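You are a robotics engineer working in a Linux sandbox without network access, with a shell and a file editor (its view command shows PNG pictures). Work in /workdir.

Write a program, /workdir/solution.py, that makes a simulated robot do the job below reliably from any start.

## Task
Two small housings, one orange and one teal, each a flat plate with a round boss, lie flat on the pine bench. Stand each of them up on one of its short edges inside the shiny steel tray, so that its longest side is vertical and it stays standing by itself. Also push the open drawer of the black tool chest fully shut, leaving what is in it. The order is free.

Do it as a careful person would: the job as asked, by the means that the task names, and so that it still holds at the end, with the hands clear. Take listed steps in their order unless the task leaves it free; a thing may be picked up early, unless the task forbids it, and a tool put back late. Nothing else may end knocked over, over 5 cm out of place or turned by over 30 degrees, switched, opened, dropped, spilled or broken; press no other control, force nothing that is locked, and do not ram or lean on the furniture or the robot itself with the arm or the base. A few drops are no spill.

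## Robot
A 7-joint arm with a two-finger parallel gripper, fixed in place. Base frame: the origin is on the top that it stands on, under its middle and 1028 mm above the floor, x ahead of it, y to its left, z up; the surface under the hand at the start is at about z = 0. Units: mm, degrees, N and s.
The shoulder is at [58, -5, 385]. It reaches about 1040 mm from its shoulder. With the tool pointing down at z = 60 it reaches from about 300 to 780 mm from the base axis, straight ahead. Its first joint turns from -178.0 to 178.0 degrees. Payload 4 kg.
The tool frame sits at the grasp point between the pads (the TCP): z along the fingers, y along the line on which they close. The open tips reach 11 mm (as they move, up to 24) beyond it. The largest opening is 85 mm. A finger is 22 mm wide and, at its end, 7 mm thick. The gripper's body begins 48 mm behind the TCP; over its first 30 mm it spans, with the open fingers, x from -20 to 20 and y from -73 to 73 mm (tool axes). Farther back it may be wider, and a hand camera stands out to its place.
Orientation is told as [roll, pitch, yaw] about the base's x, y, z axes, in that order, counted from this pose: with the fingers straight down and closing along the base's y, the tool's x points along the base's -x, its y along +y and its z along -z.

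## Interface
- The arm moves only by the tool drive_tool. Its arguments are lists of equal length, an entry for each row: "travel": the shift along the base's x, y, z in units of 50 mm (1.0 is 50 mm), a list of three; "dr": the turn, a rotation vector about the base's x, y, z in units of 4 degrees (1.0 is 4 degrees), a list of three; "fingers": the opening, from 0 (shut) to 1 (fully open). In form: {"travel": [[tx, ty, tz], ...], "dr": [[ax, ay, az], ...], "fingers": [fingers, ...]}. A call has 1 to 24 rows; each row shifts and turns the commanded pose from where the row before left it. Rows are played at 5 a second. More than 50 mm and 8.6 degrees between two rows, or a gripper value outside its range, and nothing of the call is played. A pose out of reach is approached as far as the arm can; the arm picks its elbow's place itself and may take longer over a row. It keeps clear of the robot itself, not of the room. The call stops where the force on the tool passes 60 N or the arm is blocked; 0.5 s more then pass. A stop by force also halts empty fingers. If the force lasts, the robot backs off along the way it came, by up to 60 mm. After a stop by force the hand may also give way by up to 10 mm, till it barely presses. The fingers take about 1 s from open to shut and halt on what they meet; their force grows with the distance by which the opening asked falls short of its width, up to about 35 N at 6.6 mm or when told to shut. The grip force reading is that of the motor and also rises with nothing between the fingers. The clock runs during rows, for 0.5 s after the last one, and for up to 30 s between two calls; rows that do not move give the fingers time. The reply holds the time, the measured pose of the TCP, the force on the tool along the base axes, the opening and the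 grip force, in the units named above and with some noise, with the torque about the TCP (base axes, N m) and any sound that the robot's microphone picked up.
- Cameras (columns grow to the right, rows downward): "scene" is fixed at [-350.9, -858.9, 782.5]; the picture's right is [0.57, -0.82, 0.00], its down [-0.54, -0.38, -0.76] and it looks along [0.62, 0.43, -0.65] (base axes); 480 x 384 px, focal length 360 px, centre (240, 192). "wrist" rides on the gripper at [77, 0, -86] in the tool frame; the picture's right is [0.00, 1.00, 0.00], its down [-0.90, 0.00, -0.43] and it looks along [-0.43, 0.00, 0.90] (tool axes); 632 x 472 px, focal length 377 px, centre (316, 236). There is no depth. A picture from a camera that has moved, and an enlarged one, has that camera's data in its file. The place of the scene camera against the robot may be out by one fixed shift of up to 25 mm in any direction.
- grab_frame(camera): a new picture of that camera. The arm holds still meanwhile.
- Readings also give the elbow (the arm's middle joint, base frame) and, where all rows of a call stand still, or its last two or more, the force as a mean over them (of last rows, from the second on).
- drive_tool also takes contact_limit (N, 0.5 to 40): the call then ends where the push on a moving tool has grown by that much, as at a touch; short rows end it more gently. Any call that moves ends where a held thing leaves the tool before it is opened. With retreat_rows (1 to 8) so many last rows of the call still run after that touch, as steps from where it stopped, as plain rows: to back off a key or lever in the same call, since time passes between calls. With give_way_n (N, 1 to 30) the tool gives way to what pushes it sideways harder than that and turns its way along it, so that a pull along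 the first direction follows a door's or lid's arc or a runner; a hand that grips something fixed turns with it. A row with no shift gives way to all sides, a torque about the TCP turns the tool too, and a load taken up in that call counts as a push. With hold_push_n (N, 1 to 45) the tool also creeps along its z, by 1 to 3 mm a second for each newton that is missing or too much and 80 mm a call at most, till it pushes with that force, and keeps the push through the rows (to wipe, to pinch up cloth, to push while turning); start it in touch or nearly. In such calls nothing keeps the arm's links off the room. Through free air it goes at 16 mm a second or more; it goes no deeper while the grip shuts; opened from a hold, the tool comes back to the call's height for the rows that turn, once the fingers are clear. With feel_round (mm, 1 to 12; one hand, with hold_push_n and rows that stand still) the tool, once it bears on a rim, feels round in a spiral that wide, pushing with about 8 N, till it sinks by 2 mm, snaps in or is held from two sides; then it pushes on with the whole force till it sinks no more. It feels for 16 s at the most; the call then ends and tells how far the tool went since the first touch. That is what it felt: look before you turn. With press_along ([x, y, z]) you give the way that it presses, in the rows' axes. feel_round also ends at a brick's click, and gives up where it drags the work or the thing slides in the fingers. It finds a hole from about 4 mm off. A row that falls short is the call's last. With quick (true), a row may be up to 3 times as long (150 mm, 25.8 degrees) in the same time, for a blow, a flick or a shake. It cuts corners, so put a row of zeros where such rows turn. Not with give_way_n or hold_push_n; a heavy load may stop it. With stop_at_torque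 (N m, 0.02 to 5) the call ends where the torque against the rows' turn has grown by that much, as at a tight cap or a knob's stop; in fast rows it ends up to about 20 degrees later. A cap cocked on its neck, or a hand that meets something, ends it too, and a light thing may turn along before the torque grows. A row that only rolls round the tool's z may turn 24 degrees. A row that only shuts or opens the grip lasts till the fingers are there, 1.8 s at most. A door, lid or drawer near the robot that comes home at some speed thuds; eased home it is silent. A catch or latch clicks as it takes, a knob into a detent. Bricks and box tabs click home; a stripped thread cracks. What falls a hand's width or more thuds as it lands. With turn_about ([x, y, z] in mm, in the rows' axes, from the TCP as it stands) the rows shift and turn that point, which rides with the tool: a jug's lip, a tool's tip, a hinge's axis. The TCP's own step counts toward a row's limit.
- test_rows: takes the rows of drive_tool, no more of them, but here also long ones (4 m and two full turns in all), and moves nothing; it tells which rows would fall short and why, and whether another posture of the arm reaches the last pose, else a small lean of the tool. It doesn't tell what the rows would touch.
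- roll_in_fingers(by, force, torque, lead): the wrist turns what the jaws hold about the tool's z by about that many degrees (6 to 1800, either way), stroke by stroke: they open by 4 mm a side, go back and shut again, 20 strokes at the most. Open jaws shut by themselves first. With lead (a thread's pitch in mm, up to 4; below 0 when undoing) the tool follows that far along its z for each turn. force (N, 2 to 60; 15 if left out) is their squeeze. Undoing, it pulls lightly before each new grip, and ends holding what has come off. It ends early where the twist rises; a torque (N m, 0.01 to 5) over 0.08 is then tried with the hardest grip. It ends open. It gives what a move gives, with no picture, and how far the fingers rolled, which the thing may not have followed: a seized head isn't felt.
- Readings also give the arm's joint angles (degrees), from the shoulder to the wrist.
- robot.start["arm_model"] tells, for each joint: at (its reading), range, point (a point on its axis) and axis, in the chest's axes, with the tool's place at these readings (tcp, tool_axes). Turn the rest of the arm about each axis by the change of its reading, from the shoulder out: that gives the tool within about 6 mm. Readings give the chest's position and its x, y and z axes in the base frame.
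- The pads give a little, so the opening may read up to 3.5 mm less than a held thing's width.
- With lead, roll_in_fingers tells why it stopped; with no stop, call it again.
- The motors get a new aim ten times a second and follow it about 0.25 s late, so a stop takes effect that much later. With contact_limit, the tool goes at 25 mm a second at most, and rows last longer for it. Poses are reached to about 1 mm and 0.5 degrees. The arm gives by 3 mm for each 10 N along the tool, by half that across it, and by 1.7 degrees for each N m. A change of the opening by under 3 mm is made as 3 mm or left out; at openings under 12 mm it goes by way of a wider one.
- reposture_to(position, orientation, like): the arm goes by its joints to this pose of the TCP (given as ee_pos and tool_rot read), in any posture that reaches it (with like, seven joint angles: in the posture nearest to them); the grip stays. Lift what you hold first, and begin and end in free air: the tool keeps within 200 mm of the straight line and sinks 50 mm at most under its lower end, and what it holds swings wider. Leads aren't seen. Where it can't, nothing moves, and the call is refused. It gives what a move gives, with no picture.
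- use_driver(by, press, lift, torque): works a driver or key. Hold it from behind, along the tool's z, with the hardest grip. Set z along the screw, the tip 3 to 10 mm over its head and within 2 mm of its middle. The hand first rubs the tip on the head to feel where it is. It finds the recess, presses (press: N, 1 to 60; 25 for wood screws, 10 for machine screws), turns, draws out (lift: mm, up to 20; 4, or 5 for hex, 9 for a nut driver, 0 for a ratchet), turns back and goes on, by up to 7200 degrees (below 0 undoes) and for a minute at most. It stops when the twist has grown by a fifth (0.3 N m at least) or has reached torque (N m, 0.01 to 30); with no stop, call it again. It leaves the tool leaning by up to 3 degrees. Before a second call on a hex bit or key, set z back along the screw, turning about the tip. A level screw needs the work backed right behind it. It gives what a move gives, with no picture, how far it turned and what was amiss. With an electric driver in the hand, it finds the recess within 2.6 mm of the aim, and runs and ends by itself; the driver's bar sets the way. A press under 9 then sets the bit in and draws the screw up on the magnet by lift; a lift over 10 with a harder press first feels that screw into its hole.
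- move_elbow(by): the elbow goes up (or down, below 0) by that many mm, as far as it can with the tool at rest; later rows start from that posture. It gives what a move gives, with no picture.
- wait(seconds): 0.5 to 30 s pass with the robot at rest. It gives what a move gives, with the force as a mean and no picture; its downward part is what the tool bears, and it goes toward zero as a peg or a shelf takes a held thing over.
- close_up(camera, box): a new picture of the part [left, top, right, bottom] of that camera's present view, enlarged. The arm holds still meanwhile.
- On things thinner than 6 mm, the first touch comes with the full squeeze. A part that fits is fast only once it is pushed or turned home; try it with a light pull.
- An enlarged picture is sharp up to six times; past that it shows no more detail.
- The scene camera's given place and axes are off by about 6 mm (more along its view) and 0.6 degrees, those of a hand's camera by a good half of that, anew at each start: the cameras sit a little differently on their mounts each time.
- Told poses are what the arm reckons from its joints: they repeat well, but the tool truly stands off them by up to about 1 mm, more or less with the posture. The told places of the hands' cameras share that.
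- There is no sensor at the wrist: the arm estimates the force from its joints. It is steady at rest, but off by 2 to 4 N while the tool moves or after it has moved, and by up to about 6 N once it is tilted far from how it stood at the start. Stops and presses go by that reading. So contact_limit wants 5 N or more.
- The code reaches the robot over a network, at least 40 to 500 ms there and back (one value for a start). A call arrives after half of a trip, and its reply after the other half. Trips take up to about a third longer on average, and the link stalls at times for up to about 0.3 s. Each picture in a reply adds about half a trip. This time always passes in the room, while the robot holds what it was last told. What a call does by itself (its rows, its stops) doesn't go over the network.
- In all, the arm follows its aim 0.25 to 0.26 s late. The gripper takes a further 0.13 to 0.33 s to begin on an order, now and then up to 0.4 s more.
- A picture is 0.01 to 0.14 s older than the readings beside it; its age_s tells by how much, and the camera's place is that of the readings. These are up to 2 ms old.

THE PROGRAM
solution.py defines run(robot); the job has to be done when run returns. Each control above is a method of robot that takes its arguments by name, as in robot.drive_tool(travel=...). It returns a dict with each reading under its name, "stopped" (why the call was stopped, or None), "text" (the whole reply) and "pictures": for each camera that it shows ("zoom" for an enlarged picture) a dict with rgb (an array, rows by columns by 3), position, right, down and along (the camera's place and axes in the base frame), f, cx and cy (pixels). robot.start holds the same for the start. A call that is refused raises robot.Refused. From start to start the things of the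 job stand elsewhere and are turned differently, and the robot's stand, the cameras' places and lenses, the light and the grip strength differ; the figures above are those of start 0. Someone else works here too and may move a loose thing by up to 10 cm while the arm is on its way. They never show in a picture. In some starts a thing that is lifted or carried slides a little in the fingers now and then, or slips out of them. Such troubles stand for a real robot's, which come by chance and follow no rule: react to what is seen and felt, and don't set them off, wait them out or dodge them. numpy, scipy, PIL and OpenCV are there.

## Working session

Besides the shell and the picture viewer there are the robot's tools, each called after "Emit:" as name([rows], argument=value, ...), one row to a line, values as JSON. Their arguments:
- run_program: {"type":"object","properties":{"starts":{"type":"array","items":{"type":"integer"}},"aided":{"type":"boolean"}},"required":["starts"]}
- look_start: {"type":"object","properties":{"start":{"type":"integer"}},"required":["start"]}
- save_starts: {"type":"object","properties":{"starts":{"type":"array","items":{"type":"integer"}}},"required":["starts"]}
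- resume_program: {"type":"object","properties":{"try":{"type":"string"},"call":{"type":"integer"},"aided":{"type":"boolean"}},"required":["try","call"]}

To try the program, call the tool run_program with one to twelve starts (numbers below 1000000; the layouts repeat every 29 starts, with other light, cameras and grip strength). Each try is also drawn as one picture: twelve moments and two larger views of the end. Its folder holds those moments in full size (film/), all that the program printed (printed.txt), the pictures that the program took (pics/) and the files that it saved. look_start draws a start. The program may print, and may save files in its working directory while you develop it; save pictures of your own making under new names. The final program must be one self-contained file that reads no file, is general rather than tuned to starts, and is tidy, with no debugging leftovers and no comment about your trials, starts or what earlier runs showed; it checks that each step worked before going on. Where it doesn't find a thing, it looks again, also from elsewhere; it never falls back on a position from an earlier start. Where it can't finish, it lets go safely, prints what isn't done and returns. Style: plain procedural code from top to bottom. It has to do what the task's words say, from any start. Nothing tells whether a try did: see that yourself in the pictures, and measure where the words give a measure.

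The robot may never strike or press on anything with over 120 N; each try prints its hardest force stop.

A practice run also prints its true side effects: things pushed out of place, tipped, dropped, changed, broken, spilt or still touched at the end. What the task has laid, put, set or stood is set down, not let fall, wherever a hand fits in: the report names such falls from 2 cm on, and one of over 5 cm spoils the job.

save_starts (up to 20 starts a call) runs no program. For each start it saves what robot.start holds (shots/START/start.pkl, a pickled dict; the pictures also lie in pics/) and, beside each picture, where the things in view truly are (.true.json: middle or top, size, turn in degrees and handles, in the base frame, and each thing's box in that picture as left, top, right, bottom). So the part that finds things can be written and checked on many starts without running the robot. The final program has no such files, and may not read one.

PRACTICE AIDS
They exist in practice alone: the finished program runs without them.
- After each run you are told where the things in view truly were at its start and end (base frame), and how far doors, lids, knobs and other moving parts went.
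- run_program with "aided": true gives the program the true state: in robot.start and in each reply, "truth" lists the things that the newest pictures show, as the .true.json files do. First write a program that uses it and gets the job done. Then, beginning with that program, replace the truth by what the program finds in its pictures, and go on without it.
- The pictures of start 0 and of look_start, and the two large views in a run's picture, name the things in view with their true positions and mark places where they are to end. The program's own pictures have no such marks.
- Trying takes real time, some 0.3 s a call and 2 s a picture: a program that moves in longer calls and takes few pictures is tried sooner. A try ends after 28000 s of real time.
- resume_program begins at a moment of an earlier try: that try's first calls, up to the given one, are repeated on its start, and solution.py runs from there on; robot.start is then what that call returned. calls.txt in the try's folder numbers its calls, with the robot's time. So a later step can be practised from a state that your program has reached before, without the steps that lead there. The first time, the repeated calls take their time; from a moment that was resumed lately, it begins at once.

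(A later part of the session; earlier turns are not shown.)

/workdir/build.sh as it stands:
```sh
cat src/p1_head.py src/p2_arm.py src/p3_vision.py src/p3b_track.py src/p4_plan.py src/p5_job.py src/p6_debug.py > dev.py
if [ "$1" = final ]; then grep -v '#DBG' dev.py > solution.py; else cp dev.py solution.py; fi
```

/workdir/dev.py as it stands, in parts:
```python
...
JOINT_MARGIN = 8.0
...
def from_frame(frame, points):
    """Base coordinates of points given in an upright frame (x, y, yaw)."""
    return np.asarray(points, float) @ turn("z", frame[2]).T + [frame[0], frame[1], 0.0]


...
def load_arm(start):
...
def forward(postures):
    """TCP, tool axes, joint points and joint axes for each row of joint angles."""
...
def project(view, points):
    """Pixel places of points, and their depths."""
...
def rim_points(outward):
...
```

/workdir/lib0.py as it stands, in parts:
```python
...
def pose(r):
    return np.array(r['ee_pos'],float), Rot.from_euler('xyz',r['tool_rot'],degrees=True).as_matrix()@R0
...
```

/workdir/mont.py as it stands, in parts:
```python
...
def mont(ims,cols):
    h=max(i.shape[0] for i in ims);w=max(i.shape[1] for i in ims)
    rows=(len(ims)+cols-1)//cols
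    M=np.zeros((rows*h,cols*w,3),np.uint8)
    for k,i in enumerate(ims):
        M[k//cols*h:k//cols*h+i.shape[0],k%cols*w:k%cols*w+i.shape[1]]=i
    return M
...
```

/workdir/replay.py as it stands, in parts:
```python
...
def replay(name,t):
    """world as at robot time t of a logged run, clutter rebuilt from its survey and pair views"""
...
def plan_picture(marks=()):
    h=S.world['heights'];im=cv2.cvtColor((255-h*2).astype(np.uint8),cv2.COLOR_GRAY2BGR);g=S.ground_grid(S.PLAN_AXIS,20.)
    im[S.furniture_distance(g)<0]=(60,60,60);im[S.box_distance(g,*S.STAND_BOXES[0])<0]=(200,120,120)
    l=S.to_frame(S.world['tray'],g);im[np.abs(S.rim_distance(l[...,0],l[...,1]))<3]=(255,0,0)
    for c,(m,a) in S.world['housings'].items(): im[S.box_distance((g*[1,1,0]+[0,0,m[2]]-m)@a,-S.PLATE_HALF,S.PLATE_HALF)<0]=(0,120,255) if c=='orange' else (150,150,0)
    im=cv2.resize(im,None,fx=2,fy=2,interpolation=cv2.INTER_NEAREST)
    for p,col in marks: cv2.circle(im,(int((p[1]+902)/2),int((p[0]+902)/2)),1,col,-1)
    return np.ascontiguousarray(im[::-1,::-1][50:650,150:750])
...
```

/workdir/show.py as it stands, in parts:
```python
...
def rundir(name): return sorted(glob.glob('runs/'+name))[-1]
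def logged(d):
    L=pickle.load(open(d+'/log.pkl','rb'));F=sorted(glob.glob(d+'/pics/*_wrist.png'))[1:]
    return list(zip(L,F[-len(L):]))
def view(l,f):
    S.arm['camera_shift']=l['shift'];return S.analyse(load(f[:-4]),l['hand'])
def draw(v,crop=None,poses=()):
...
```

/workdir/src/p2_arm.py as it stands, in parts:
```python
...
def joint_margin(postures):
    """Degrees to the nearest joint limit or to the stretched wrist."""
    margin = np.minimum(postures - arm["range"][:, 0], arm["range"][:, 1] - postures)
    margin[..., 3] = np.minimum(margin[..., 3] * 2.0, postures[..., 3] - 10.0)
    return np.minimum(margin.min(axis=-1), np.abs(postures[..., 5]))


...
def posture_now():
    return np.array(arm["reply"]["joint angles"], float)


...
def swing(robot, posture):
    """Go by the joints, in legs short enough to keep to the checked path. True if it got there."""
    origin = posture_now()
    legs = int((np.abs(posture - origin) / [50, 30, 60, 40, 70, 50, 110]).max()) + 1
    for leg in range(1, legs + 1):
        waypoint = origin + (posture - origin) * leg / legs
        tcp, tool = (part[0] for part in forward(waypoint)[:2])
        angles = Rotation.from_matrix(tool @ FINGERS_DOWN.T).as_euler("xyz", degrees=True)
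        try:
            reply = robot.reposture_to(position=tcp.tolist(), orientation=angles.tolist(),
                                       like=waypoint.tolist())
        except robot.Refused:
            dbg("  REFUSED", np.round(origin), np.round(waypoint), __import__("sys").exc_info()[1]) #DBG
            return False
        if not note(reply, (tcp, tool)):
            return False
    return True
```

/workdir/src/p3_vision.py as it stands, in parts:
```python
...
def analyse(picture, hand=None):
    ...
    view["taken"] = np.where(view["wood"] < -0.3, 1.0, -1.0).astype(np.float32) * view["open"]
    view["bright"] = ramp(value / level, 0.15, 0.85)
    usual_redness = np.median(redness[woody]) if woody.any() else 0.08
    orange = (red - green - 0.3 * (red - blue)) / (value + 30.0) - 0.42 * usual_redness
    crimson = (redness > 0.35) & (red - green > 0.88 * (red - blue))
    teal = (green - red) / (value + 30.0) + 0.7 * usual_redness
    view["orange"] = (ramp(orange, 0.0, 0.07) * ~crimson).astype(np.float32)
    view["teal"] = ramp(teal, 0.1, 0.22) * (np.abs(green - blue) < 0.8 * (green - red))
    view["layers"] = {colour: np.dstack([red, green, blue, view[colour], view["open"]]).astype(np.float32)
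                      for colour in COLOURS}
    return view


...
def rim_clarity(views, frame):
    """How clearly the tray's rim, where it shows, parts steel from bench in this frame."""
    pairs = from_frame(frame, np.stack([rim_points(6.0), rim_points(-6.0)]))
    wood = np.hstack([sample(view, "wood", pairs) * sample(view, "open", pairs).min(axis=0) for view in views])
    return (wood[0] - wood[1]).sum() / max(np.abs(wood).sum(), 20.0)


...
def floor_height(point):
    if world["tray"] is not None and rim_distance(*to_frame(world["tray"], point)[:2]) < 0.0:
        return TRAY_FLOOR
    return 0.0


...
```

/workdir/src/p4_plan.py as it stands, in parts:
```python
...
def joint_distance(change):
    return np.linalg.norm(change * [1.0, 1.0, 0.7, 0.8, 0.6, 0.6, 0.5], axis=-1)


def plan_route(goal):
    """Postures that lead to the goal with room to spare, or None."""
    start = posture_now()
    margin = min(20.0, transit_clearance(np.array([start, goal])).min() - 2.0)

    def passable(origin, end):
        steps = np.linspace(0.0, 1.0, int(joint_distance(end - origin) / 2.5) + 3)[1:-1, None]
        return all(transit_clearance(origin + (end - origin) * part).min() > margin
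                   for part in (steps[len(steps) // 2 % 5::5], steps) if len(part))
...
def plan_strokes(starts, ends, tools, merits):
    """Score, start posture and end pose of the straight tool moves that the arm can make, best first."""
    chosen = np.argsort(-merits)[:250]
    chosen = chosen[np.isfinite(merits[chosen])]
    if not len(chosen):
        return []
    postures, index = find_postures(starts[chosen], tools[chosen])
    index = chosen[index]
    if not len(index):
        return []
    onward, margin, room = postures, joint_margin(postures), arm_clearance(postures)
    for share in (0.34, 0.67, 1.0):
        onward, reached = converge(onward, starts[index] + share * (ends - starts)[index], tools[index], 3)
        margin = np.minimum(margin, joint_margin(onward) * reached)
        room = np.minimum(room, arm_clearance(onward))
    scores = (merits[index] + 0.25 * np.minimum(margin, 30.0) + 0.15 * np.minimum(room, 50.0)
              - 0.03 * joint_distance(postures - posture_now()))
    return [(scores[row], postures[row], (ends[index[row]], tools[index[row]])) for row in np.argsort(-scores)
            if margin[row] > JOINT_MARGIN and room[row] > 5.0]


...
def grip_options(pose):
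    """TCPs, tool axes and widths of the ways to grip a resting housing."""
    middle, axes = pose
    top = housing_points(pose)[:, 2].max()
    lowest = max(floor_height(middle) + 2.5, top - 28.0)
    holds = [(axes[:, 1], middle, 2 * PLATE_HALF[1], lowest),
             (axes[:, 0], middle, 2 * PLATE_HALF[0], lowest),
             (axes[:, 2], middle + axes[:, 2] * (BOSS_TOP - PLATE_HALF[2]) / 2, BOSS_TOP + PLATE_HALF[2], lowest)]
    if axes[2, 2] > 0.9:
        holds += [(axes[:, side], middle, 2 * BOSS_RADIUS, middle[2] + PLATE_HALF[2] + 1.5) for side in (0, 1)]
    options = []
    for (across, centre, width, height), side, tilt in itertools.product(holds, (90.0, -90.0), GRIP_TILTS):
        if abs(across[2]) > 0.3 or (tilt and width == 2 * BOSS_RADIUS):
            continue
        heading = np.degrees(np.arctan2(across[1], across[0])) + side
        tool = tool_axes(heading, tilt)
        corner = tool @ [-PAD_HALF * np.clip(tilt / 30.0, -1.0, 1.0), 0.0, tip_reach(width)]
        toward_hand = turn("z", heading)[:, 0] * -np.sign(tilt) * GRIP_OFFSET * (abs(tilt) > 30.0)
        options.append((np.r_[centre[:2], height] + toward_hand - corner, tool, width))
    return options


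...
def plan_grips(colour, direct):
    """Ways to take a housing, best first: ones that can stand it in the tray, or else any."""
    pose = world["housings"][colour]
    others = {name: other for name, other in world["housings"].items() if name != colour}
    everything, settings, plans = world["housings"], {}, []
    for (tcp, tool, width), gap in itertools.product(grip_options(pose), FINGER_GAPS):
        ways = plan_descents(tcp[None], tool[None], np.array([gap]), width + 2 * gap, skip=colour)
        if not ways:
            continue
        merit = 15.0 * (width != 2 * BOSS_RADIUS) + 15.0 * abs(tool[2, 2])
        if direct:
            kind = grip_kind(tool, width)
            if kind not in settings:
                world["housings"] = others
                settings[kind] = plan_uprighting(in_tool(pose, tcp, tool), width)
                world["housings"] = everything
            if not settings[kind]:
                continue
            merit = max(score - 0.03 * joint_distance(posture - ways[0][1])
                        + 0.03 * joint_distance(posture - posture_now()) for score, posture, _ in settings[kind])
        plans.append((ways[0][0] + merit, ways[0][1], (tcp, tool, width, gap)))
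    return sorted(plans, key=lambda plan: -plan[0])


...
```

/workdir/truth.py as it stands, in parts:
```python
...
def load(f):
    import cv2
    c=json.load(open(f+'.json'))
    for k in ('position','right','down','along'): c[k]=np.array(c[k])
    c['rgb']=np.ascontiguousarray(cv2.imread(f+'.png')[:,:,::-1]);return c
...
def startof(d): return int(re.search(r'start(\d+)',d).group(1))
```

Emit:
run_program(starts=[13,8,14,15,18,19,20,21], aided=true)

```text
start 13: the program ran to its end; ended at 278 s after 135 calls; force stops 0; side effects: none; picture: runs/014_start13/film.png
truly, at the start (base frame, mm): orange printed housing middle [172.0, -232.0, 10.0], turned -49.0 degrees; screw tray top [270.0, -410.0, 4.0], turned 180.0 degrees; teal printed housing middle [376.0, -89.0, 10.0], turned -177.0 degrees; tool chest tape drawer middle [283.0, -880.0, 38.0], slid to 120.0 (shut 0.0, open 242.0); blue tape roll middle [569.0, -178.0, 390.0], turned -93.0 degrees; screw tray middle [270.0, -410.0, 20.0], turned 180.0 degrees; tape measure middle [450.0, -250.0, 33.0], turned -150.0 degrees; teal tape roll middle [568.0, -97.0, 390.0], turned -88.0 degrees; red tape roll middle [241.0, -610.0, 30.0], turned -88.0 degrees; forty grit flap disc middle [359.0, -653.0, 26.0], turned -89.0 degrees; green tape roll middle [569.0, -18.0, 390.0], turned -94.0 degrees
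truly, at the end (base frame, mm): orange printed housing middle [237.0, -425.0, 29.0], turned -41.0 degrees; screw tray top [270.0, -410.0, 4.0], turned 180.0 degrees; teal printed housing middle [312.0, -411.0, 29.0], turned 83.0 degrees; tool chest tape drawer middle [403.0, -880.0, 38.0], slid to 0.0 (shut 0.0, open 242.0); screw tray middle [270.0, -410.0, 20.0], turned 180.0 degrees; tape measure middle [450.0, -250.0, 33.0], turned -150.0 degrees; blue tape roll middle [569.0, -178.0, 390.0], turned -93.0 degrees; teal tape roll middle [568.0, -97.0, 390.0], turned -88.0 degrees; pliers middle [408.0, 7.0, 8.0], turned -170.0 degrees
truly, parts that move: tool chest tape drawer slides from 0 (shut) to 242 (open) mm: 120 at the start, -0 to 120 on the way, 0 at the end; tool chest socket drawer slides from 0 (shut) to 242 (open) mm: 0 at the start, 0 to 0 on the way, 0 at the end; tool chest wrench drawer slides from 0 (shut) to 242 (open) mm: 0 at the start, 0 to 0 on the way, 0 at the end; tool chest bit drawer slides from 0 (shut) to 242 (open) mm: 0 at the start, 0 to 0 on the way, 0 at the end; tool chest driver drawer slides from 0 (shut) to 242 (open) mm: 0 at the start, 0 to 0 on the way, 0 at the end
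Done: drawer shut, both housings stand in the tray.

start 8: the program ran to its end; ended at 300 s after 134 calls; force stops 0; side effects: none; picture: runs/014_start8/film.png
truly, at the start (base frame, mm): orange printed housing middle [245.0, 180.0, 10.0], turned 30.0 degrees; screw tray top [445.0, 7.0, 4.0], turned -135.0 degrees; teal printed housing middle [597.0, 114.0, 10.0], turned -151.0 degrees; tool chest tape drawer middle [787.0, -316.0, 38.0], slid to 120.0 (shut 0.0, open 242.0); screw tray middle [445.0, 7.0, 20.0], turned -135.0 degrees; tape measure middle [459.0, 248.0, 33.0], turned -105.0 degrees; red tape roll middle [567.0, -155.0, 30.0], turned -43.0 degrees; forty grit flap disc middle [681.0, -102.0, 26.0], turned -44.0 degrees; orange tape roll middle [617.0, -215.0, 30.0], turned -46.0 degrees
truly, at the end (base frame, mm): orange printed housing middle [465.0, 49.0, 29.0], turned 155.0 degrees; screw tray top [445.0, 7.0, 4.0], turned -135.0 degrees; teal printed housing middle [417.0, -19.0, 29.0], turned 105.0 degrees; tool chest tape drawer middle [872.0, -231.0, 38.0], slid to 0.0 (shut 0.0, open 242.0); screw tray middle [445.0, 7.0, 20.0], turned -135.0 degrees; tape measure middle [459.0, 248.0, 33.0], turned -105.0 degrees; pliers middle [248.0, 400.0, 8.0], turned -125.0 degrees
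truly, parts that move: tool chest tape drawer slides from 0 (shut) to 242 (open) mm: 120 at the start, -0 to 120 on the way, 0 at the end; tool chest socket drawer slides from 0 (shut) to 242 (open) mm: 0 at the start, 0 to 0 on the way, 0 at the end; tool chest wrench drawer slides from 0 (shut) to 242 (open) mm: 0 at the start, 0 to 0 on the way, 0 at the end; tool chest bit drawer slides from 0 (shut) to 242 (open) mm: 0 at the start, 0 to 0 on the way, 0 at the end; tool chest driver drawer slides from 0 (shut) to 242 (open) mm: 0 at the start, 0 to 0 on the way, 0 at the end; tool chest lid turns from 0 (shut) to 80 (open) degrees: -0 at the start, -0 to -0 on the way, -0 at the end
Done: drawer shut, both housings stand in the tray.

start 14: the program ran to its end; ended at 523 s after 231 calls; force stops 0; side effects: none; picture: runs/014_start14/film.png
truly, at the start (base frame, mm): orange printed housing middle [310.0, 168.0, 10.0], turned -154.0 degrees; screw tray top [481.0, -99.0, 4.0], turned -135.0 degrees; teal printed housing middle [399.0, -192.0, 10.0], turned -48.0 degrees; tool chest tape drawer middle [823.0, -422.0, 38.0], slid to 120.0 (shut 0.0, open 242.0); rubber mallet middle [566.0, 297.0, 626.0], turned -136.0 degrees; tape measure middle [495.0, 142.0, 33.0], turned -105.0 degrees; screw tray middle [481.0, -99.0, 20.0], turned -135.0 degrees
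truly, at the end (base frame, mm): orange printed housing middle [471.0, -132.0, 29.0], turned -3.0 degrees; screw tray top [481.0, -99.0, 4.0], turned -135.0 degrees; teal printed housing middle [508.0, -72.0, 29.0], turned 129.0 degrees; tool chest tape drawer middle [908.0, -337.0, 38.0], slid to 0.0 (shut 0.0, open 242.0); screw tray middle [481.0, -99.0, 20.0], turned -135.0 degrees; tape measure middle [495.0, 142.0, 33.0], turned -105.0 degrees; blue tape roll middle [528.0, 277.0, 390.0], turned -48.0 degrees; rubber mallet middle [566.0, 297.0, 626.0], turned -136.0 degrees
truly, parts that move: tool chest tape drawer slides from 0 (shut) to 242 (open) mm: 120 at the start, 0 to 120 on the way, 0 at the end; tool chest driver drawer slides from 0 (shut) to 242 (open) mm: 0 at the start, 0 to 0 on the way, 0 at the end; tool chest bit drawer slides from 0 (shut) to 242 (open) mm: 0 at the start, 0 to 0 on the way, 0 at the end; tool chest wrench drawer slides from 0 (shut) to 242 (open) mm: 0 at the start, 0 to 0 on the way, 0 at the end; tool chest socket drawer slides from 0 (shut) to 242 (open) mm: 0 at the start, 0 to 0 on the way, 0 at the end; tool chest lid turns from 0 (shut) to 80 (open) degrees: -0 at the start, -0 to -0 on the way, -0 at the end
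Done: drawer shut, both housings stand in the tray.

start 15: the program ran to its end; ended at 287 s after 138 calls; force stops 0; side effects: none; picture: runs/014_start15/film.png
truly, at the start (base frame, mm): orange printed housing middle [592.0, 137.0, 10.0], turned 139.0 degrees; screw tray top [516.0, -64.0, 4.0], turned -135.0 degrees; teal printed housing middle [308.0, 4.0, 10.0], turned 39.0 degrees; tool chest tape drawer middle [858.0, -386.0, 38.0], slid to 120.0 (shut 0.0, open 242.0); red tape roll middle [637.0, -225.0, 30.0], turned -43.0 degrees; screw tray middle [516.0, -64.0, 20.0], turned -135.0 degrees; orange tape roll middle [688.0, -286.0, 30.0], turned -46.0 degrees
truly, at the end (base frame, mm): orange printed housing middle [544.0, -35.0, 29.0], turned 26.0 degrees; screw tray top [516.0, -64.0, 4.0], turned -135.0 degrees; teal printed housing middle [485.0, -90.0, 29.0], turned 79.0 degrees; tool chest tape drawer middle [943.0, -301.0, 38.0], slid to 0.0 (shut 0.0, open 242.0); screw tray middle [516.0, -64.0, 20.0], turned -135.0 degrees; tape measure middle [530.0, 177.0, 33.0], turned -105.0 degrees; pliers middle [318.0, 329.0, 8.0], turned -125.0 degrees
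truly, parts that move: tool chest tape drawer slides from 0 (shut) to 242 (open) mm: 120 at the start, 0 to 120 on the way, 0 at the end; tool chest socket drawer slides from 0 (shut) to 242 (open) mm: 0 at the start, 0 to 0 on the way, 0 at the end; tool chest wrench drawer slides from 0 (shut) to 242 (open) mm: 0 at the start, 0 to 0 on the way, 0 at the end; tool chest bit drawer slides from 0 (shut) to 242 (open) mm: 0 at the start, 0 to 0 on the way, 0 at the end; tool chest driver drawer slides from 0 (shut) to 242 (open) mm: 0 at the start, 0 to 0 on the way, 0 at the end
Done: drawer shut, both housings stand in the tray.

start 18: the program ran to its end; ended at 199 s after 96 calls; force stops 0; side effects: none; picture: runs/014_start18/film.png
truly, at the start (base frame, mm): orange printed housing middle [452.0, 320.0, 10.0], turned 153.0 degrees; screw tray top [516.0, -64.0, 4.0], turned -135.0 degrees; teal printed housing middle [407.0, -20.0, 10.0], turned 118.0 degrees; tool chest tape drawer middle [858.0, -386.0, 38.0], slid to 120.0 (shut 0.0, open 242.0); red tape roll middle [637.0, -225.0, 30.0], turned -43.0 degrees; orange tape roll middle [688.0, -286.0, 30.0], turned -46.0 degrees; screw tray middle [516.0, -64.0, 20.0], turned -135.0 degrees; yellow tape roll middle [744.0, -337.0, 30.0], turned -46.0 degrees
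truly, at the end (base frame, mm): orange printed housing middle [546.0, -30.0, 29.0], turned -172.0 degrees; screw tray top [516.0, -64.0, 4.0], turned -135.0 degrees; teal printed housing middle [486.0, -91.0, 29.0], turned 78.0 degrees; tool chest tape drawer middle [943.0, -301.0, 38.0], slid to 0.0 (shut 0.0, open 242.0); screw tray middle [516.0, -64.0, 20.0], turned -135.0 degrees; tape measure middle [530.0, 177.0, 33.0], turned -105.0 degrees
truly, parts that move: tool chest tape drawer slides from 0 (shut) to 242 (open) mm: 120 at the start, 0 to 120 on the way, 0 at the end; tool chest bit drawer slides from 0 (shut) to 242 (open) mm: 0 at the start, 0 to 0 on the way, 0 at the end; tool chest wrench drawer slides from 0 (shut) to 242 (open) mm: 0 at the start, 0 to 0 on the way, 0 at the end; tool chest driver drawer slides from 0 (shut) to 242 (open) mm: 0 at the start, 0 to 0 on the way, 0 at the end; tool chest socket drawer slides from 0 (shut) to 242 (open) mm: 0 at the start, 0 to 0 on the way, 0 at the end; tool chest lid turns from 0 (shut) to 80 (open) degrees: -0 at the start, -0 to -0 on the way, -0 at the end
Done: drawer shut, both housings stand in the tray.

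start 19: the program ran to its end; ended at 258 s after 111 calls; force stops 0; side effects: none; picture: runs/014_start19/film.png
truly, at the start (base frame, mm): orange printed housing middle [314.0, 64.0, 10.0], turned -52.0 degrees; screw tray top [481.0, -28.0, 4.0], turned -135.0 degrees; teal printed housing middle [404.0, 286.0, 10.0], turned -152.0 degrees; tool chest tape drawer middle [823.0, -351.0, 38.0], slid to 120.0 (shut 0.0, open 242.0)
truly, at the end (base frame, mm): orange printed housing middle [509.0, 2.0, 29.0], turned 44.0 degrees; screw tray top [481.0, -28.0, 4.0], turned -135.0 degrees; teal printed housing middle [452.0, -59.0, 29.0], turned 46.0 degrees; tool chest tape drawer middle [908.0, -266.0, 38.0], slid to 0.0 (shut 0.0, open 242.0); screw tray middle [481.0, -28.0, 20.0], turned -135.0 degrees; tape measure middle [495.0, 212.0, 33.0], turned -105.0 degrees; blue tape roll middle [528.0, 347.0, 390.0], turned -48.0 degrees
truly, parts that move: tool chest tape drawer slides from 0 (shut) to 242 (open) mm: 120 at the start, -0 to 120 on the way, 0 at the end; tool chest socket drawer slides from 0 (shut) to 242 (open) mm: 0 at the start, 0 to 0 on the way, 0 at the end; tool chest wrench drawer slides from 0 (shut) to 242 (open) mm: 0 at the start, 0 to 0 on the way, 0 at the end; tool chest bit drawer slides from 0 (shut) to 242 (open) mm: 0 at the start, 0 to 0 on the way, 0 at the end; tool chest driver drawer slides from 0 (shut) to 242 (open) mm: 0 at the start, 0 to 0 on the way, 0 at the end; tool chest lid turns from 0 (shut) to 80 (open) degrees: -0 at the start, -0 to -0 on the way, -0 at the end
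Done: drawer shut, both housings stand in the tray.

start 20: the program ran to its end; ended at 246 s after 116 calls; force stops 0; side effects: none; picture: runs/014_start20/film.png
truly, at the start (base frame, mm): orange printed housing middle [559.0, 154.0, 10.0], turned -149.0 degrees; screw tray top [481.0, -28.0, 4.0], turned -135.0 degrees; teal printed housing middle [325.0, -147.0, 10.0], turned 64.0 degrees; tool chest tape drawer middle [823.0, -351.0, 38.0], slid to 120.0 (shut 0.0, open 242.0)
truly, at the end (base frame, mm): orange printed housing middle [512.0, -3.0, 29.0], turned -105.0 degrees; screw tray top [481.0, -28.0, 4.0], turned -135.0 degrees; teal printed housing middle [453.0, -59.0, 29.0], turned -174.0 degrees; tool chest tape drawer middle [908.0, -266.0, 38.0], slid to -0.0 (shut 0.0, open 242.0); screw tray middle [481.0, -28.0, 20.0], turned -135.0 degrees; tape measure middle [495.0, 212.0, 33.0], turned -105.0 degrees; blue tape roll middle [528.0, 347.0, 390.0], turned -48.0 degrees
truly, parts that move: tool chest tape drawer slides from 0 (shut) to 242 (open) mm: 120 at the start, 0 to 120 on the way, -0 at the end; tool chest wrench drawer slides from 0 (shut) to 242 (open) mm: 0 at the start, 0 to 0 on the way, 0 at the end; tool chest bit drawer slides from 0 (shut) to 242 (open) mm: 0 at the start, 0 to 0 on the way, 0 at the end; tool chest socket drawer slides from 0 (shut) to 242 (open) mm: 0 at the start, 0 to 0 on the way, 0 at the end; tool chest driver drawer slides from 0 (shut) to 242 (open) mm: 0 at the start, 0 to 0 on the way, 0 at the end; tool chest lid turns from 0 (shut) to 80 (open) degrees: -0 at the start, -0 to -0 on the way, -0 at the end
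Done: drawer shut, both housings stand in the tray.

start 21: the program ran to its end; ended at 333 s after 150 calls; force stops 0; side effects: none; picture: runs/014_start21/film.png
truly, at the start (base frame, mm): orange printed housing middle [386.0, 253.0, 10.0], turned 54.0 degrees; screw tray top [516.0, -64.0, 4.0], turned -135.0 degrees; teal printed housing middle [276.0, 117.0, 10.0], turned -119.0 degrees; tool chest tape drawer middle [858.0, -386.0, 38.0], slid to 120.0 (shut 0.0, open 242.0); tape measure middle [530.0, 177.0, 33.0], turned -105.0 degrees; screw tray middle [516.0, -64.0, 20.0], turned -135.0 degrees
truly, at the end (base frame, mm): orange printed housing middle [545.0, -37.0, 29.0], turned 71.0 degrees; screw tray top [516.0, -64.0, 4.0], turned -135.0 degrees; teal printed housing middle [489.0, -83.0, 29.0], turned -67.0 degrees; tool chest tape drawer middle [943.0, -301.0, 38.0], slid to 0.0 (shut 0.0, open 242.0); screw tray middle [516.0, -64.0, 20.0], turned -135.0 degrees; tape measure middle [530.0, 177.0, 33.0], turned -105.0 degrees; blue tape roll middle [563.0, 312.0, 390.0], turned -48.0 degrees
truly, parts that move: tool chest tape drawer slides from 0 (shut) to 242 (open) mm: 120 at the start, -0 to 120 on the way, 0 at the end; tool chest bit drawer slides from 0 (shut) to 242 (open) mm: 0 at the start, 0 to 0 on the way, 0 at the end; tool chest wrench drawer slides from 0 (shut) to 242 (open) mm: 0 at the start, 0 to 0 on the way, 0 at the end; tool chest driver drawer slides from 0 (shut) to 242 (open) mm: 0 at the start, 0 to 0 on the way, 0 at the end; tool chest socket drawer slides from 0 (shut) to 242 (open) mm: 0 at the start, 0 to 0 on the way, 0 at the end
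Done: drawer shut, both housings stand in the tray.
```

```bash
cd /workdir; cat > odd.sh <<'EOF'
for d in "$@"; do echo "== $d"; grep -E "ROUND|take|LOST|REFUSED|not |no way|SLID|set |touch|route None|STOP|push|rim 0\.[0-6]" $d/log.txt | grep -v "left the tool" | sed -E 's/route ([0-9]+) \[[^]]*\]/r\1/; s/; the commanded pose.*//; s/  +/ /g; s/ ?\[ ?/ [/g; s/\.0\b//g; s/\. / /g; s/\.\]/]/g' | cut -c1-200 | tr '\n' '|' ; echo; done
EOF
sh odd.sh runs/014*; cp solution.py v/solution_014.py
```

```text
== runs/014_start13
60 push 15 -0.4 True [0.8 -0.9 -1.2]|70 ROUND orange|81 take orange 40 11 45|105 set [-33 -18 29] -45 26.9|113 touch True [0.3 -0.4 -1.2] 40|129 ROUND teal|144 take teal 50 11 15|150 not ready [0 0 30]|174 take teal 50 11 -15|196 set [36 261 7] -15 76.8|196 rim 0|203 touch True [0.2 0 -0.1] 49.9|226 take teal 40 11 55|252 set [45 0 29] -35 36.8|260 touch True [-0.5 0.1 -0.9] 40|
== runs/014_start14
63 push 15 6.2 True [-0.3 1.4 3.8]|74 ROUND orange|91 take orange 50 11 -15|116 set [36 253 7] -15 76.5|116 rim 0|123 touch True [-0.1 0.2 1.3] 50|150 take orange 40 11 50|175 LOST [392 24 173]|196 take orange 40 11 45|223 set [-33 -18 29] -45 26.7|223 SLID|225 set [-33 -18 29] -41 29.6|233 touch True [-0.2 0.1 1.2] 40.1|250 ROUND teal|262 take teal 50 11 15|286 set [-230 -26 7] 15 78|286 rim 0|293 touch True [-0.3 0.2 0.5] 50|312 take teal 40 11 55|328 SLID|333 REFUSED [-68 69 4 76 148 -86 -18] [-67 54 -13 91 36 0 -34] it found no way there; nothing moved|333 no way None|335 REFUSED [-66 55 -2 84 96 -45 -35] [-58 49 -4 95 29 -0 -37] it found no way there; nothing moved|335 no way None|346 LOST [461 -433 138]|376 take teal 40 11 55|394 LOST [457 -368 99]|404 ROUND teal|414 take teal 40 11 50|443 LOST [512 -420 193]|475 take teal 40 11 55|501 set [45 0 29] -35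 35.7|509 touch True [-0.1 -0.1 1.9] 40.1|
== runs/014_start15
58 push 15 6.5 True [-1.7 1.3 1 ]|68 ROUND orange|82 take orange 40 11 15|88 not ready [0 0 30]|113 take orange 50 11 15|140 set [97 266 7] 15 70.5|140 rim 0|147 touch True [0.6 0.1 1.2] 49.9|167 take orange 40 11 55|196 set [45 -0 29] -35 35.2|196 SLID|198 set [45 -0 29] -28 38.6|206 touch True [0.5 -0.2 0.2] 40.2|222 ROUND teal|238 take teal 40 11 55|261 set [-45 0 29] -35 38.1|267 touch True [1.1 -0.3 5.3] 40.2|
== runs/014_start18
60 push 15 4.5 True [0.2 -0.6 -0.6]|69 ROUND orange|95 take orange 40 11 50|118 set [45 -0 29] -40 31.2|125 touch True [-0.3 -0.2 0.8] 40|140 ROUND teal|153 take teal 40 11 55|178 set [-45 -0 29] -35 38.9|185 touch True [-0.2 -0 0.9] 40|
== runs/014_start19
64 push 15 5.2 True [-1.7 2 0.5]|76 ROUND orange|98 take orange 40 11 55|124 set [45 -0 29] -35 36.8|124 SLID|126 set [45 -0 29] -31 39.7|134 touch True [-0.2 -0.3 0.5] 40|152 ROUND teal|175 take teal 40 11 -35|202 set [-33 -0 29] 55 21.3|202 SLID|209 set [-45 -0 29] 55 25.3|209 rim 0.2|223 set [-45 0 29] 55 25.4|223 rim 0.17|237 set [-45 -0 29] 55 25.4|244 touch True [1.2 -0.1 4.5] 40|
== runs/014_start20
59 push 15 2.4 True [-2.6 2.8 -1.8]|68 ROUND orange|82 take orange 50 11 15|107 set [47 235 7] 15 76.6|107 rim 0|114 touch True [0.4 -0 -0.4] 50|132 take orange 40 11 55|158 set [45 -0 29] -35 36.1|165 touch True [0.6 0.2 -0.2] 40|179 ROUND teal|198 take teal 40 11 55|222 set [-45 -0 29] -35 38|230 touch True [0.2 -0 0.3] 40|
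== runs/014_start21
62 push 15 6.4 True [-1 0.1 -1.1]|72 ROUND orange|89 take orange 50 11 -15|96 not ready [0 0 30]|125 take orange 50 11 -15|148 set [98 263 7] -15 77.7|148 rim 0|156 touch True [0.1 0.1 0.2] 50.1|179 take orange 40 11 55|199 REFUSED [1 31 16 137 86 -20 14] [-10 32 9 128 24 2 -9] it found no way there; nothing moved|199 no way None|201 REFUSED [12 21 29 135 119 -26 -19] [7 27 27 127 60 -4 -23] it found no way there; nothing moved|201 no way None|206 REFUSED [23 12 39 130 141 -34 -42] [7 23 17 126 46 -3 -21] it found no way there; nothing moved|206 no way None|207 REFUSED [30 10 44 123 126 -24 -65] [27 15 34 121 61 -4 -53] it found no way there; nothing moved|207 no way None|223 set [45 0 29] -35 34.1|230 touch True [-0.3 -0.1 1.3] 40|255 ROUND teal|285 take teal 40 11 -35|311 set [-33 -0 29] 55 21.1|318 touch True [0.5 0.5 0.4] 40|
== runs/014_start8
63 push 15 5.9 True [1.1 1.1 0.3]|73 ROUND orange|91 take orange 40 11 -35|120 set [45 18 29] 55 22.6|128 touch True [0.6 0.1 0.9] 40.2|146 ROUND teal|164 take teal 40 11 0|171 not ready [0 0 30]|203 take teal 40 11 55|223 LOST [610 182 161]|237 take teal 40 11 45|264 set [-33 -0 29] -45 30|264 SLID|274 set [-45 -0 29] -41 32.8|281 touch True [0.4 0.1 2.6] 40.2|
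```

```bash
cd /workdir && cat > t34.py <<'EOF'
from replay import *
ims=[]
P=logged(rundir('014_start19'));l,f=min(P,key=lambda p:abs(p[0]['t']-209));v=view(l,f);im=draw(v)
for p in S.project(v,S.from_frame(l['world']['tray'],S.rim_points(0.)))[0]: cv2.circle(im,tuple(int(x) for x in p),2,(255,0,255),-1)
ims.append(cv2.resize(im,(600,448)));ims[0]=np.vstack([ims[0],np.zeros((152,600,3),np.uint8)])
for name in ('014_start14','014_start21','014_start8','014_start13','014_start15'):
    replay(name,70);C=pickle.load(open(rundir(name)+'/carries.pkl','rb'))
    ims.append(plan_picture([(p,(0,int(min(p[2],255)),255)) for c in C for p in c[0]]))
cv2.imwrite('v/a.png',cv2.resize(mont(ims,3),None,fx=.8,fy=.8,interpolation=cv2.INTER_AREA))
EOF
python3 t34.py; grep -E "carry|LOST|in hand" runs/014_start14/log.txt | cut -c1-120 | sed -E 's/  +/ /g'
```

```text
107 in hand [ 0.2 -0.5 0.2] 0.1 1.04 50.0
107 route 1 [ 8. 46. -30. 124. 46. 39. -18.] carry top 100 len 62 direct 61
116 in hand [-0.1 -0.8 0.6] -2.1 1.04 50.0
166 in hand [-0.4 -0.5 2.6] 0.6 1.01 40.1
166 route 2 [-35. 53. 0. 99. -48. 55. -32.] carry top 122 len 251 direct 245
175 LOST [392. 24. 173.]
212 in hand [-1.7 -0.1 2.4] -2.2 1.0 40.1
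212 route 2 [ -7. 56. -30. 122. 91. 69. 8.] carry top 141 len 298 direct 252
223 in hand [-2.7 -0.4 0.7] -3.8 1.02 40.1
223 route 1 [ -9. 54. -30. 122. 90. 64. 11.] carry top 121 len 2 direct 2
225 in hand [0.1 0. 0.4] -0.2 1.03 40.1
278 in hand [-0.2 -0.3 1.5] -0.3 1.02 50.0
278 route 1 [-31. 43. 30. 131. 83. -28. -52.] carry top 99 len 110 direct 108
286 in hand [-0.8 -0.4 1.8] -0.1 1.03 50.0
328 in hand [-1.9 -0.9 5.2] 2.9 1.01 40.1
328 route 2 [-54. 56. -30. 103. -18. 40. -56.] carry top 167 len 1023 direct 276
335 route 2 [-35. 51. 0. 104. -48. 52. -31.] carry top 222 len 700 direct 455
337 route 2 [-37. 48. 0. 111. -61. 45. -29.] carry top 286 len 692 direct 459
346 LOST [ 461. -433. 138.]
392 in hand [ -6.1 0.2 -18.7] -3.2 0.0 35.5
392 route 2 [-33. 45. 0. 122. -83. 34. -24.] carry top 253 len 1158 direct 296
394 LOST [ 457. -368. 99.]
430 in hand [-0.4 -0.2 3. ] 1.0 1.03 40.1
430 route 2 [-54. 57. -30. 103. -20. 40. -55.] carry top 200 len 780 direct 335
443 LOST [ 512. -420. 193.]
491 in hand [-0.3 -0.6 3. ] 0.4 1.02 40.1
491 route 2 [-52. 55. -30. 101. -15. 40. -62.] carry top 188 len 415 direct 289
501 in hand [-1.3 -0.1 2.4] -0.9 1.02 40.1
```

View /workdir/v/a.png

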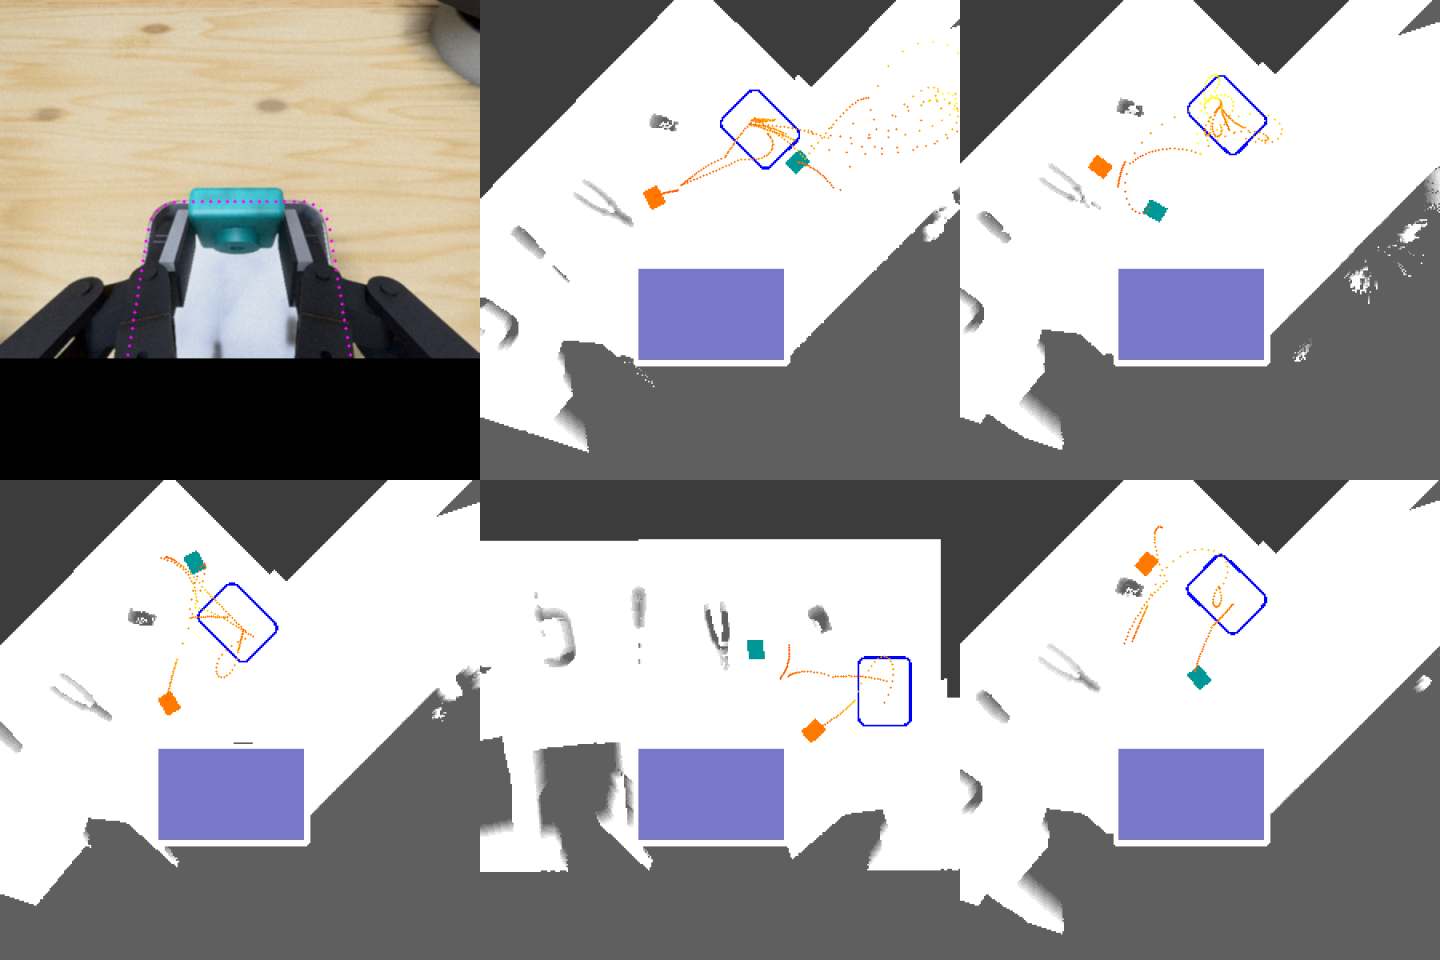

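```bash
cd /workdir && ls runs/014_start21; grep -m3 reposture runs/014_start21/calls.txt | cut -c1-400; python3 - <<'EOF'
import glob,re,numpy as np
for d in sorted(glob.glob('runs/01[34]*')):
    for line in open(d+'/calls.txt'):
        m=re.search(r'like[^\[]*\[([^\]]*)\]',line)
        if m:
            q=np.array([float(x) for x in m.group(1).split(',')])
            if abs(q[5])<9: print(d[5:],line[:28].strip(),np.round(q),line[-60:].strip() if 'efus' in line else '')
EOF
```

```text
calls.txt
carries.pkl
film
film.png
log.pkl
log.txt
pics
printed.txt
solution.py
2 6.0 s reposture_to
3 10.8 s reposture_to
5 13.5 s reposture_to
```

```bash
cd /workdir && cat > t35.py <<'EOF'
from replay import *
import re
for d in sorted(glob.glob('runs/01[1-9]*')):
    for line in open(d+'/log.txt'):
        if 'REFUSED' in line:
            a,b=[np.array([float(x) for x in m.split()]) for m in re.findall(r'\[(.*?)\]',line)[:2]]
            S.load_arm(pickle.load(open(f'shots/{startof(d)%29}/start.pkl','rb')))
            p,t,j,_=S.forward(np.linspace(a,b,21));u=(p[-1]-p[0])/np.linalg.norm(p[-1]-p[0]);off=np.linalg.norm(np.cross(p-p[0],u),axis=1).max()
            print(d[5:],a,b,'from',np.round(p[0]),'to',np.round(p[-1]),'sink',round(min(p[0,2],p[-1,2])-p[:,2].min()),'off',round(off),'toolz',np.round(t[-1][:,2],1))
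EOF
python3 t35.py
```

```text
011_start26 [-32.  52. -36. 141.  80. -10.  35.] [-19.  34. -32. 136.  65.  30.   9.] from [317. 164. 129.] to [350. -26. 141.] sink 23 off 29 toolz [ 0.  -0.2 -1. ]
012_start16 [ -6.  32.   1. 132. -86. -10.   8.] [ -23.   44.    0.  128. -101.   33.  -15.] from [ 449. -102.  148.] to [497.  -5. 124.] sink 12 off 31 toolz [ 0.4  0.4 -0.8]
012_start16 [ -21.   24.  -18.  128. -122.  -22.   46.] [-25.  39.  -4. 124. -87.  18. -10.] from [ 452. -106.  208.] to [507. -63. 134.] sink 0 off 27 toolz [ 0.4  0.2 -0.9]
012_start16 [   5.   35.  -29.  108. -126.  -56.   52.] [-23.  44.   0. 127. -99.  33. -15.] from [506.  59. 225.] to [502.  -6. 125.] sink 8 off 48 toolz [ 0.4  0.4 -0.8]
014_start14 [-68.  69.   4.  76. 148. -86. -18.] [-67.  54. -13.  91.  36.   0. -34.] from [ 327. -296.   99.] to [ 459. -577.  136.] sink 2 off 117 toolz [ 0.4 -0.4 -0.8]
014_start14 [-66.  55.  -2.  84.  96. -45. -35.] [-58.  49.  -4.  95.  29.  -0. -37.] from [ 550. -518.  215.] to [ 460. -555.  158.] sink 0 off 65 toolz [ 0.4 -0.5 -0.8]
014_start21 [  1.  31.  16. 137.  86. -20.  14.] [-10.  32.   9. 128.  24.   2.  -9.] from [424.  -7. 147.] to [ 463. -152.  155.] sink 0 off 23 toolz [ 0.3 -0.2 -0.9]
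014_start21 [ 12.  21.  29. 135. 119. -26. -19.] [  7.  27.  27. 127.  60.  -4. -23.] from [416.  -4. 204.] to [ 520. -158.  223.] sink 0 off 29 toolz [ 0.4 -0.3 -0.9]
014_start21 [ 23.  12.  39. 130. 141. -34. -42.] [  7.  23.  17. 126.  46.  -3. -21.] from [419.   2. 264.] to [554. -78. 250.] sink 0 off 58 toolz [ 0.5 -0.1 -0.8]
014_start21 [ 30.  10.  44. 123. 126. -24. -65.] [ 27.  15.  34. 121.  61.  -4. -53.] from [540. -11. 347.] to [616. -39. 370.] sink 0 off 21 toolz [ 0.7 -0.1 -0.7]
```

```bash
cd /workdir && python3 - <<'EOF'
p='src/p2_arm.py';s=open(p).read()
old=s[s.index('    legs = int((np.abs(posture - origin)'):s.index('        tcp, tool = (part[0]')]
s=s.replace(old,'''    legs = int((np.abs(posture - origin) / [50, 30, 60, 40, 70, 50, 110]).max()) + 1
    divisions = [np.linspace(origin, posture, legs + extra + 1)[1:] for extra in range(4)]
    for waypoint in max(divisions, key=lambda waypoints: min(joint_margin(waypoints).min(), JOINT_MARGIN)):
''')
open(p,'w').write(s)

p='src/p3_vision.py';s=open(p).read()
s=s.replace('''    view["layers"] = {''','''    view["wood"] *= 1.0 - np.maximum(view["orange"], view["teal"])
    view["layers"] = {''')
s=s.replace('return (wood[0] - wood[1]).sum() / max(np.abs(wood).sum(), 20.0)','return (10.0 + (wood[0] - wood[1]).sum()) / (10.0 + np.abs(wood).sum())')
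open(p,'w').write(s)

p='src/p4_plan.py';s=open(p).read()
s=s.replace('''def plan_route(''','''def effort(origin, postures):
    """What it costs to swing from one posture to each of the others: the joints' way and the tool's."""
    tcps = np.array([forward(origin + (postures - origin) * share)[0] for share in np.linspace(0.0, 1.0, 7)])
    return 0.03 * joint_distance(postures - origin) + 0.012 * np.linalg.norm(np.diff(tcps, axis=0), axis=2).sum(axis=0)


def plan_route(''')
s=s.replace('''    scores = (merits[index] + 0.25 * np.minimum(margin, 30.0) + 0.15 * np.minimum(room, 50.0)
              - 0.03 * joint_distance(postures - posture_now()))
''','''    scores = merits[index] + 0.25 * np.minimum(margin, 30.0) + 0.15 * np.minimum(room, 50.0)
    scores -= effort(posture_now(), postures)
''')
s=s.replace('''            merit = max(score - 0.03 * joint_distance(posture - ways[0][1])
                        + 0.03 * joint_distance(posture - posture_now()) for score, posture, _ in settings[kind])
        plans.append((ways[0][0] + merit, ways[0][1], (tcp, tool, width, gap)))
''','''            scores, postures = (np.array([way[part] for way in settings[kind]]) for part in (0, 1))
            scores += effort(posture_now(), postures)
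        for score, posture, _ in ways[:4]:
            if direct:
                merit = (scores - 1.5 * effort(posture, postures)).max()
            plans.append((score + merit, posture, (tcp, tool, width, gap)))
''')
s=s.replace('floor_height(middle) + 2.5','floor_height(middle) + 1.7')
open(p,'w').write(s)
EOF
sed -n '/^def plan_grips/,/^def plan_views/p' src/p4_plan.py
```

```text
def plan_grips(colour, direct):
    """Ways to take a housing, best first: ones that can stand it in the tray, or else any."""
    pose = world["housings"][colour]
    others = {name: other for name, other in world["housings"].items() if name != colour}
    everything, settings, plans = world["housings"], {}, []
    for (tcp, tool, width), gap in itertools.product(grip_options(pose), FINGER_GAPS):
        ways = plan_descents(tcp[None], tool[None], np.array([gap]), width + 2 * gap, skip=colour)
        if not ways:
            continue
        merit = 15.0 * (width != 2 * BOSS_RADIUS) + 15.0 * abs(tool[2, 2])
        if direct:
            kind = grip_kind(tool, width)
            if kind not in settings:
                world["housings"] = others
                settings[kind] = plan_uprighting(in_tool(pose, tcp, tool), width)
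                world["housings"] = everything
            if not settings[kind]:
                continue
            scores, postures = (np.array([way[part] for way in settings[kind]]) for part in (0, 1))
            scores += effort(posture_now(), postures)
        for score, posture, _ in ways[:4]:
            if direct:
                merit = (scores - 1.5 * effort(posture, postures)).max()
            plans.append((score + merit, posture, (tcp, tool, width, gap)))
    return sorted(plans, key=lambda plan: -plan[0])


def plan_views(target, distance, headings, leans, stride):
```

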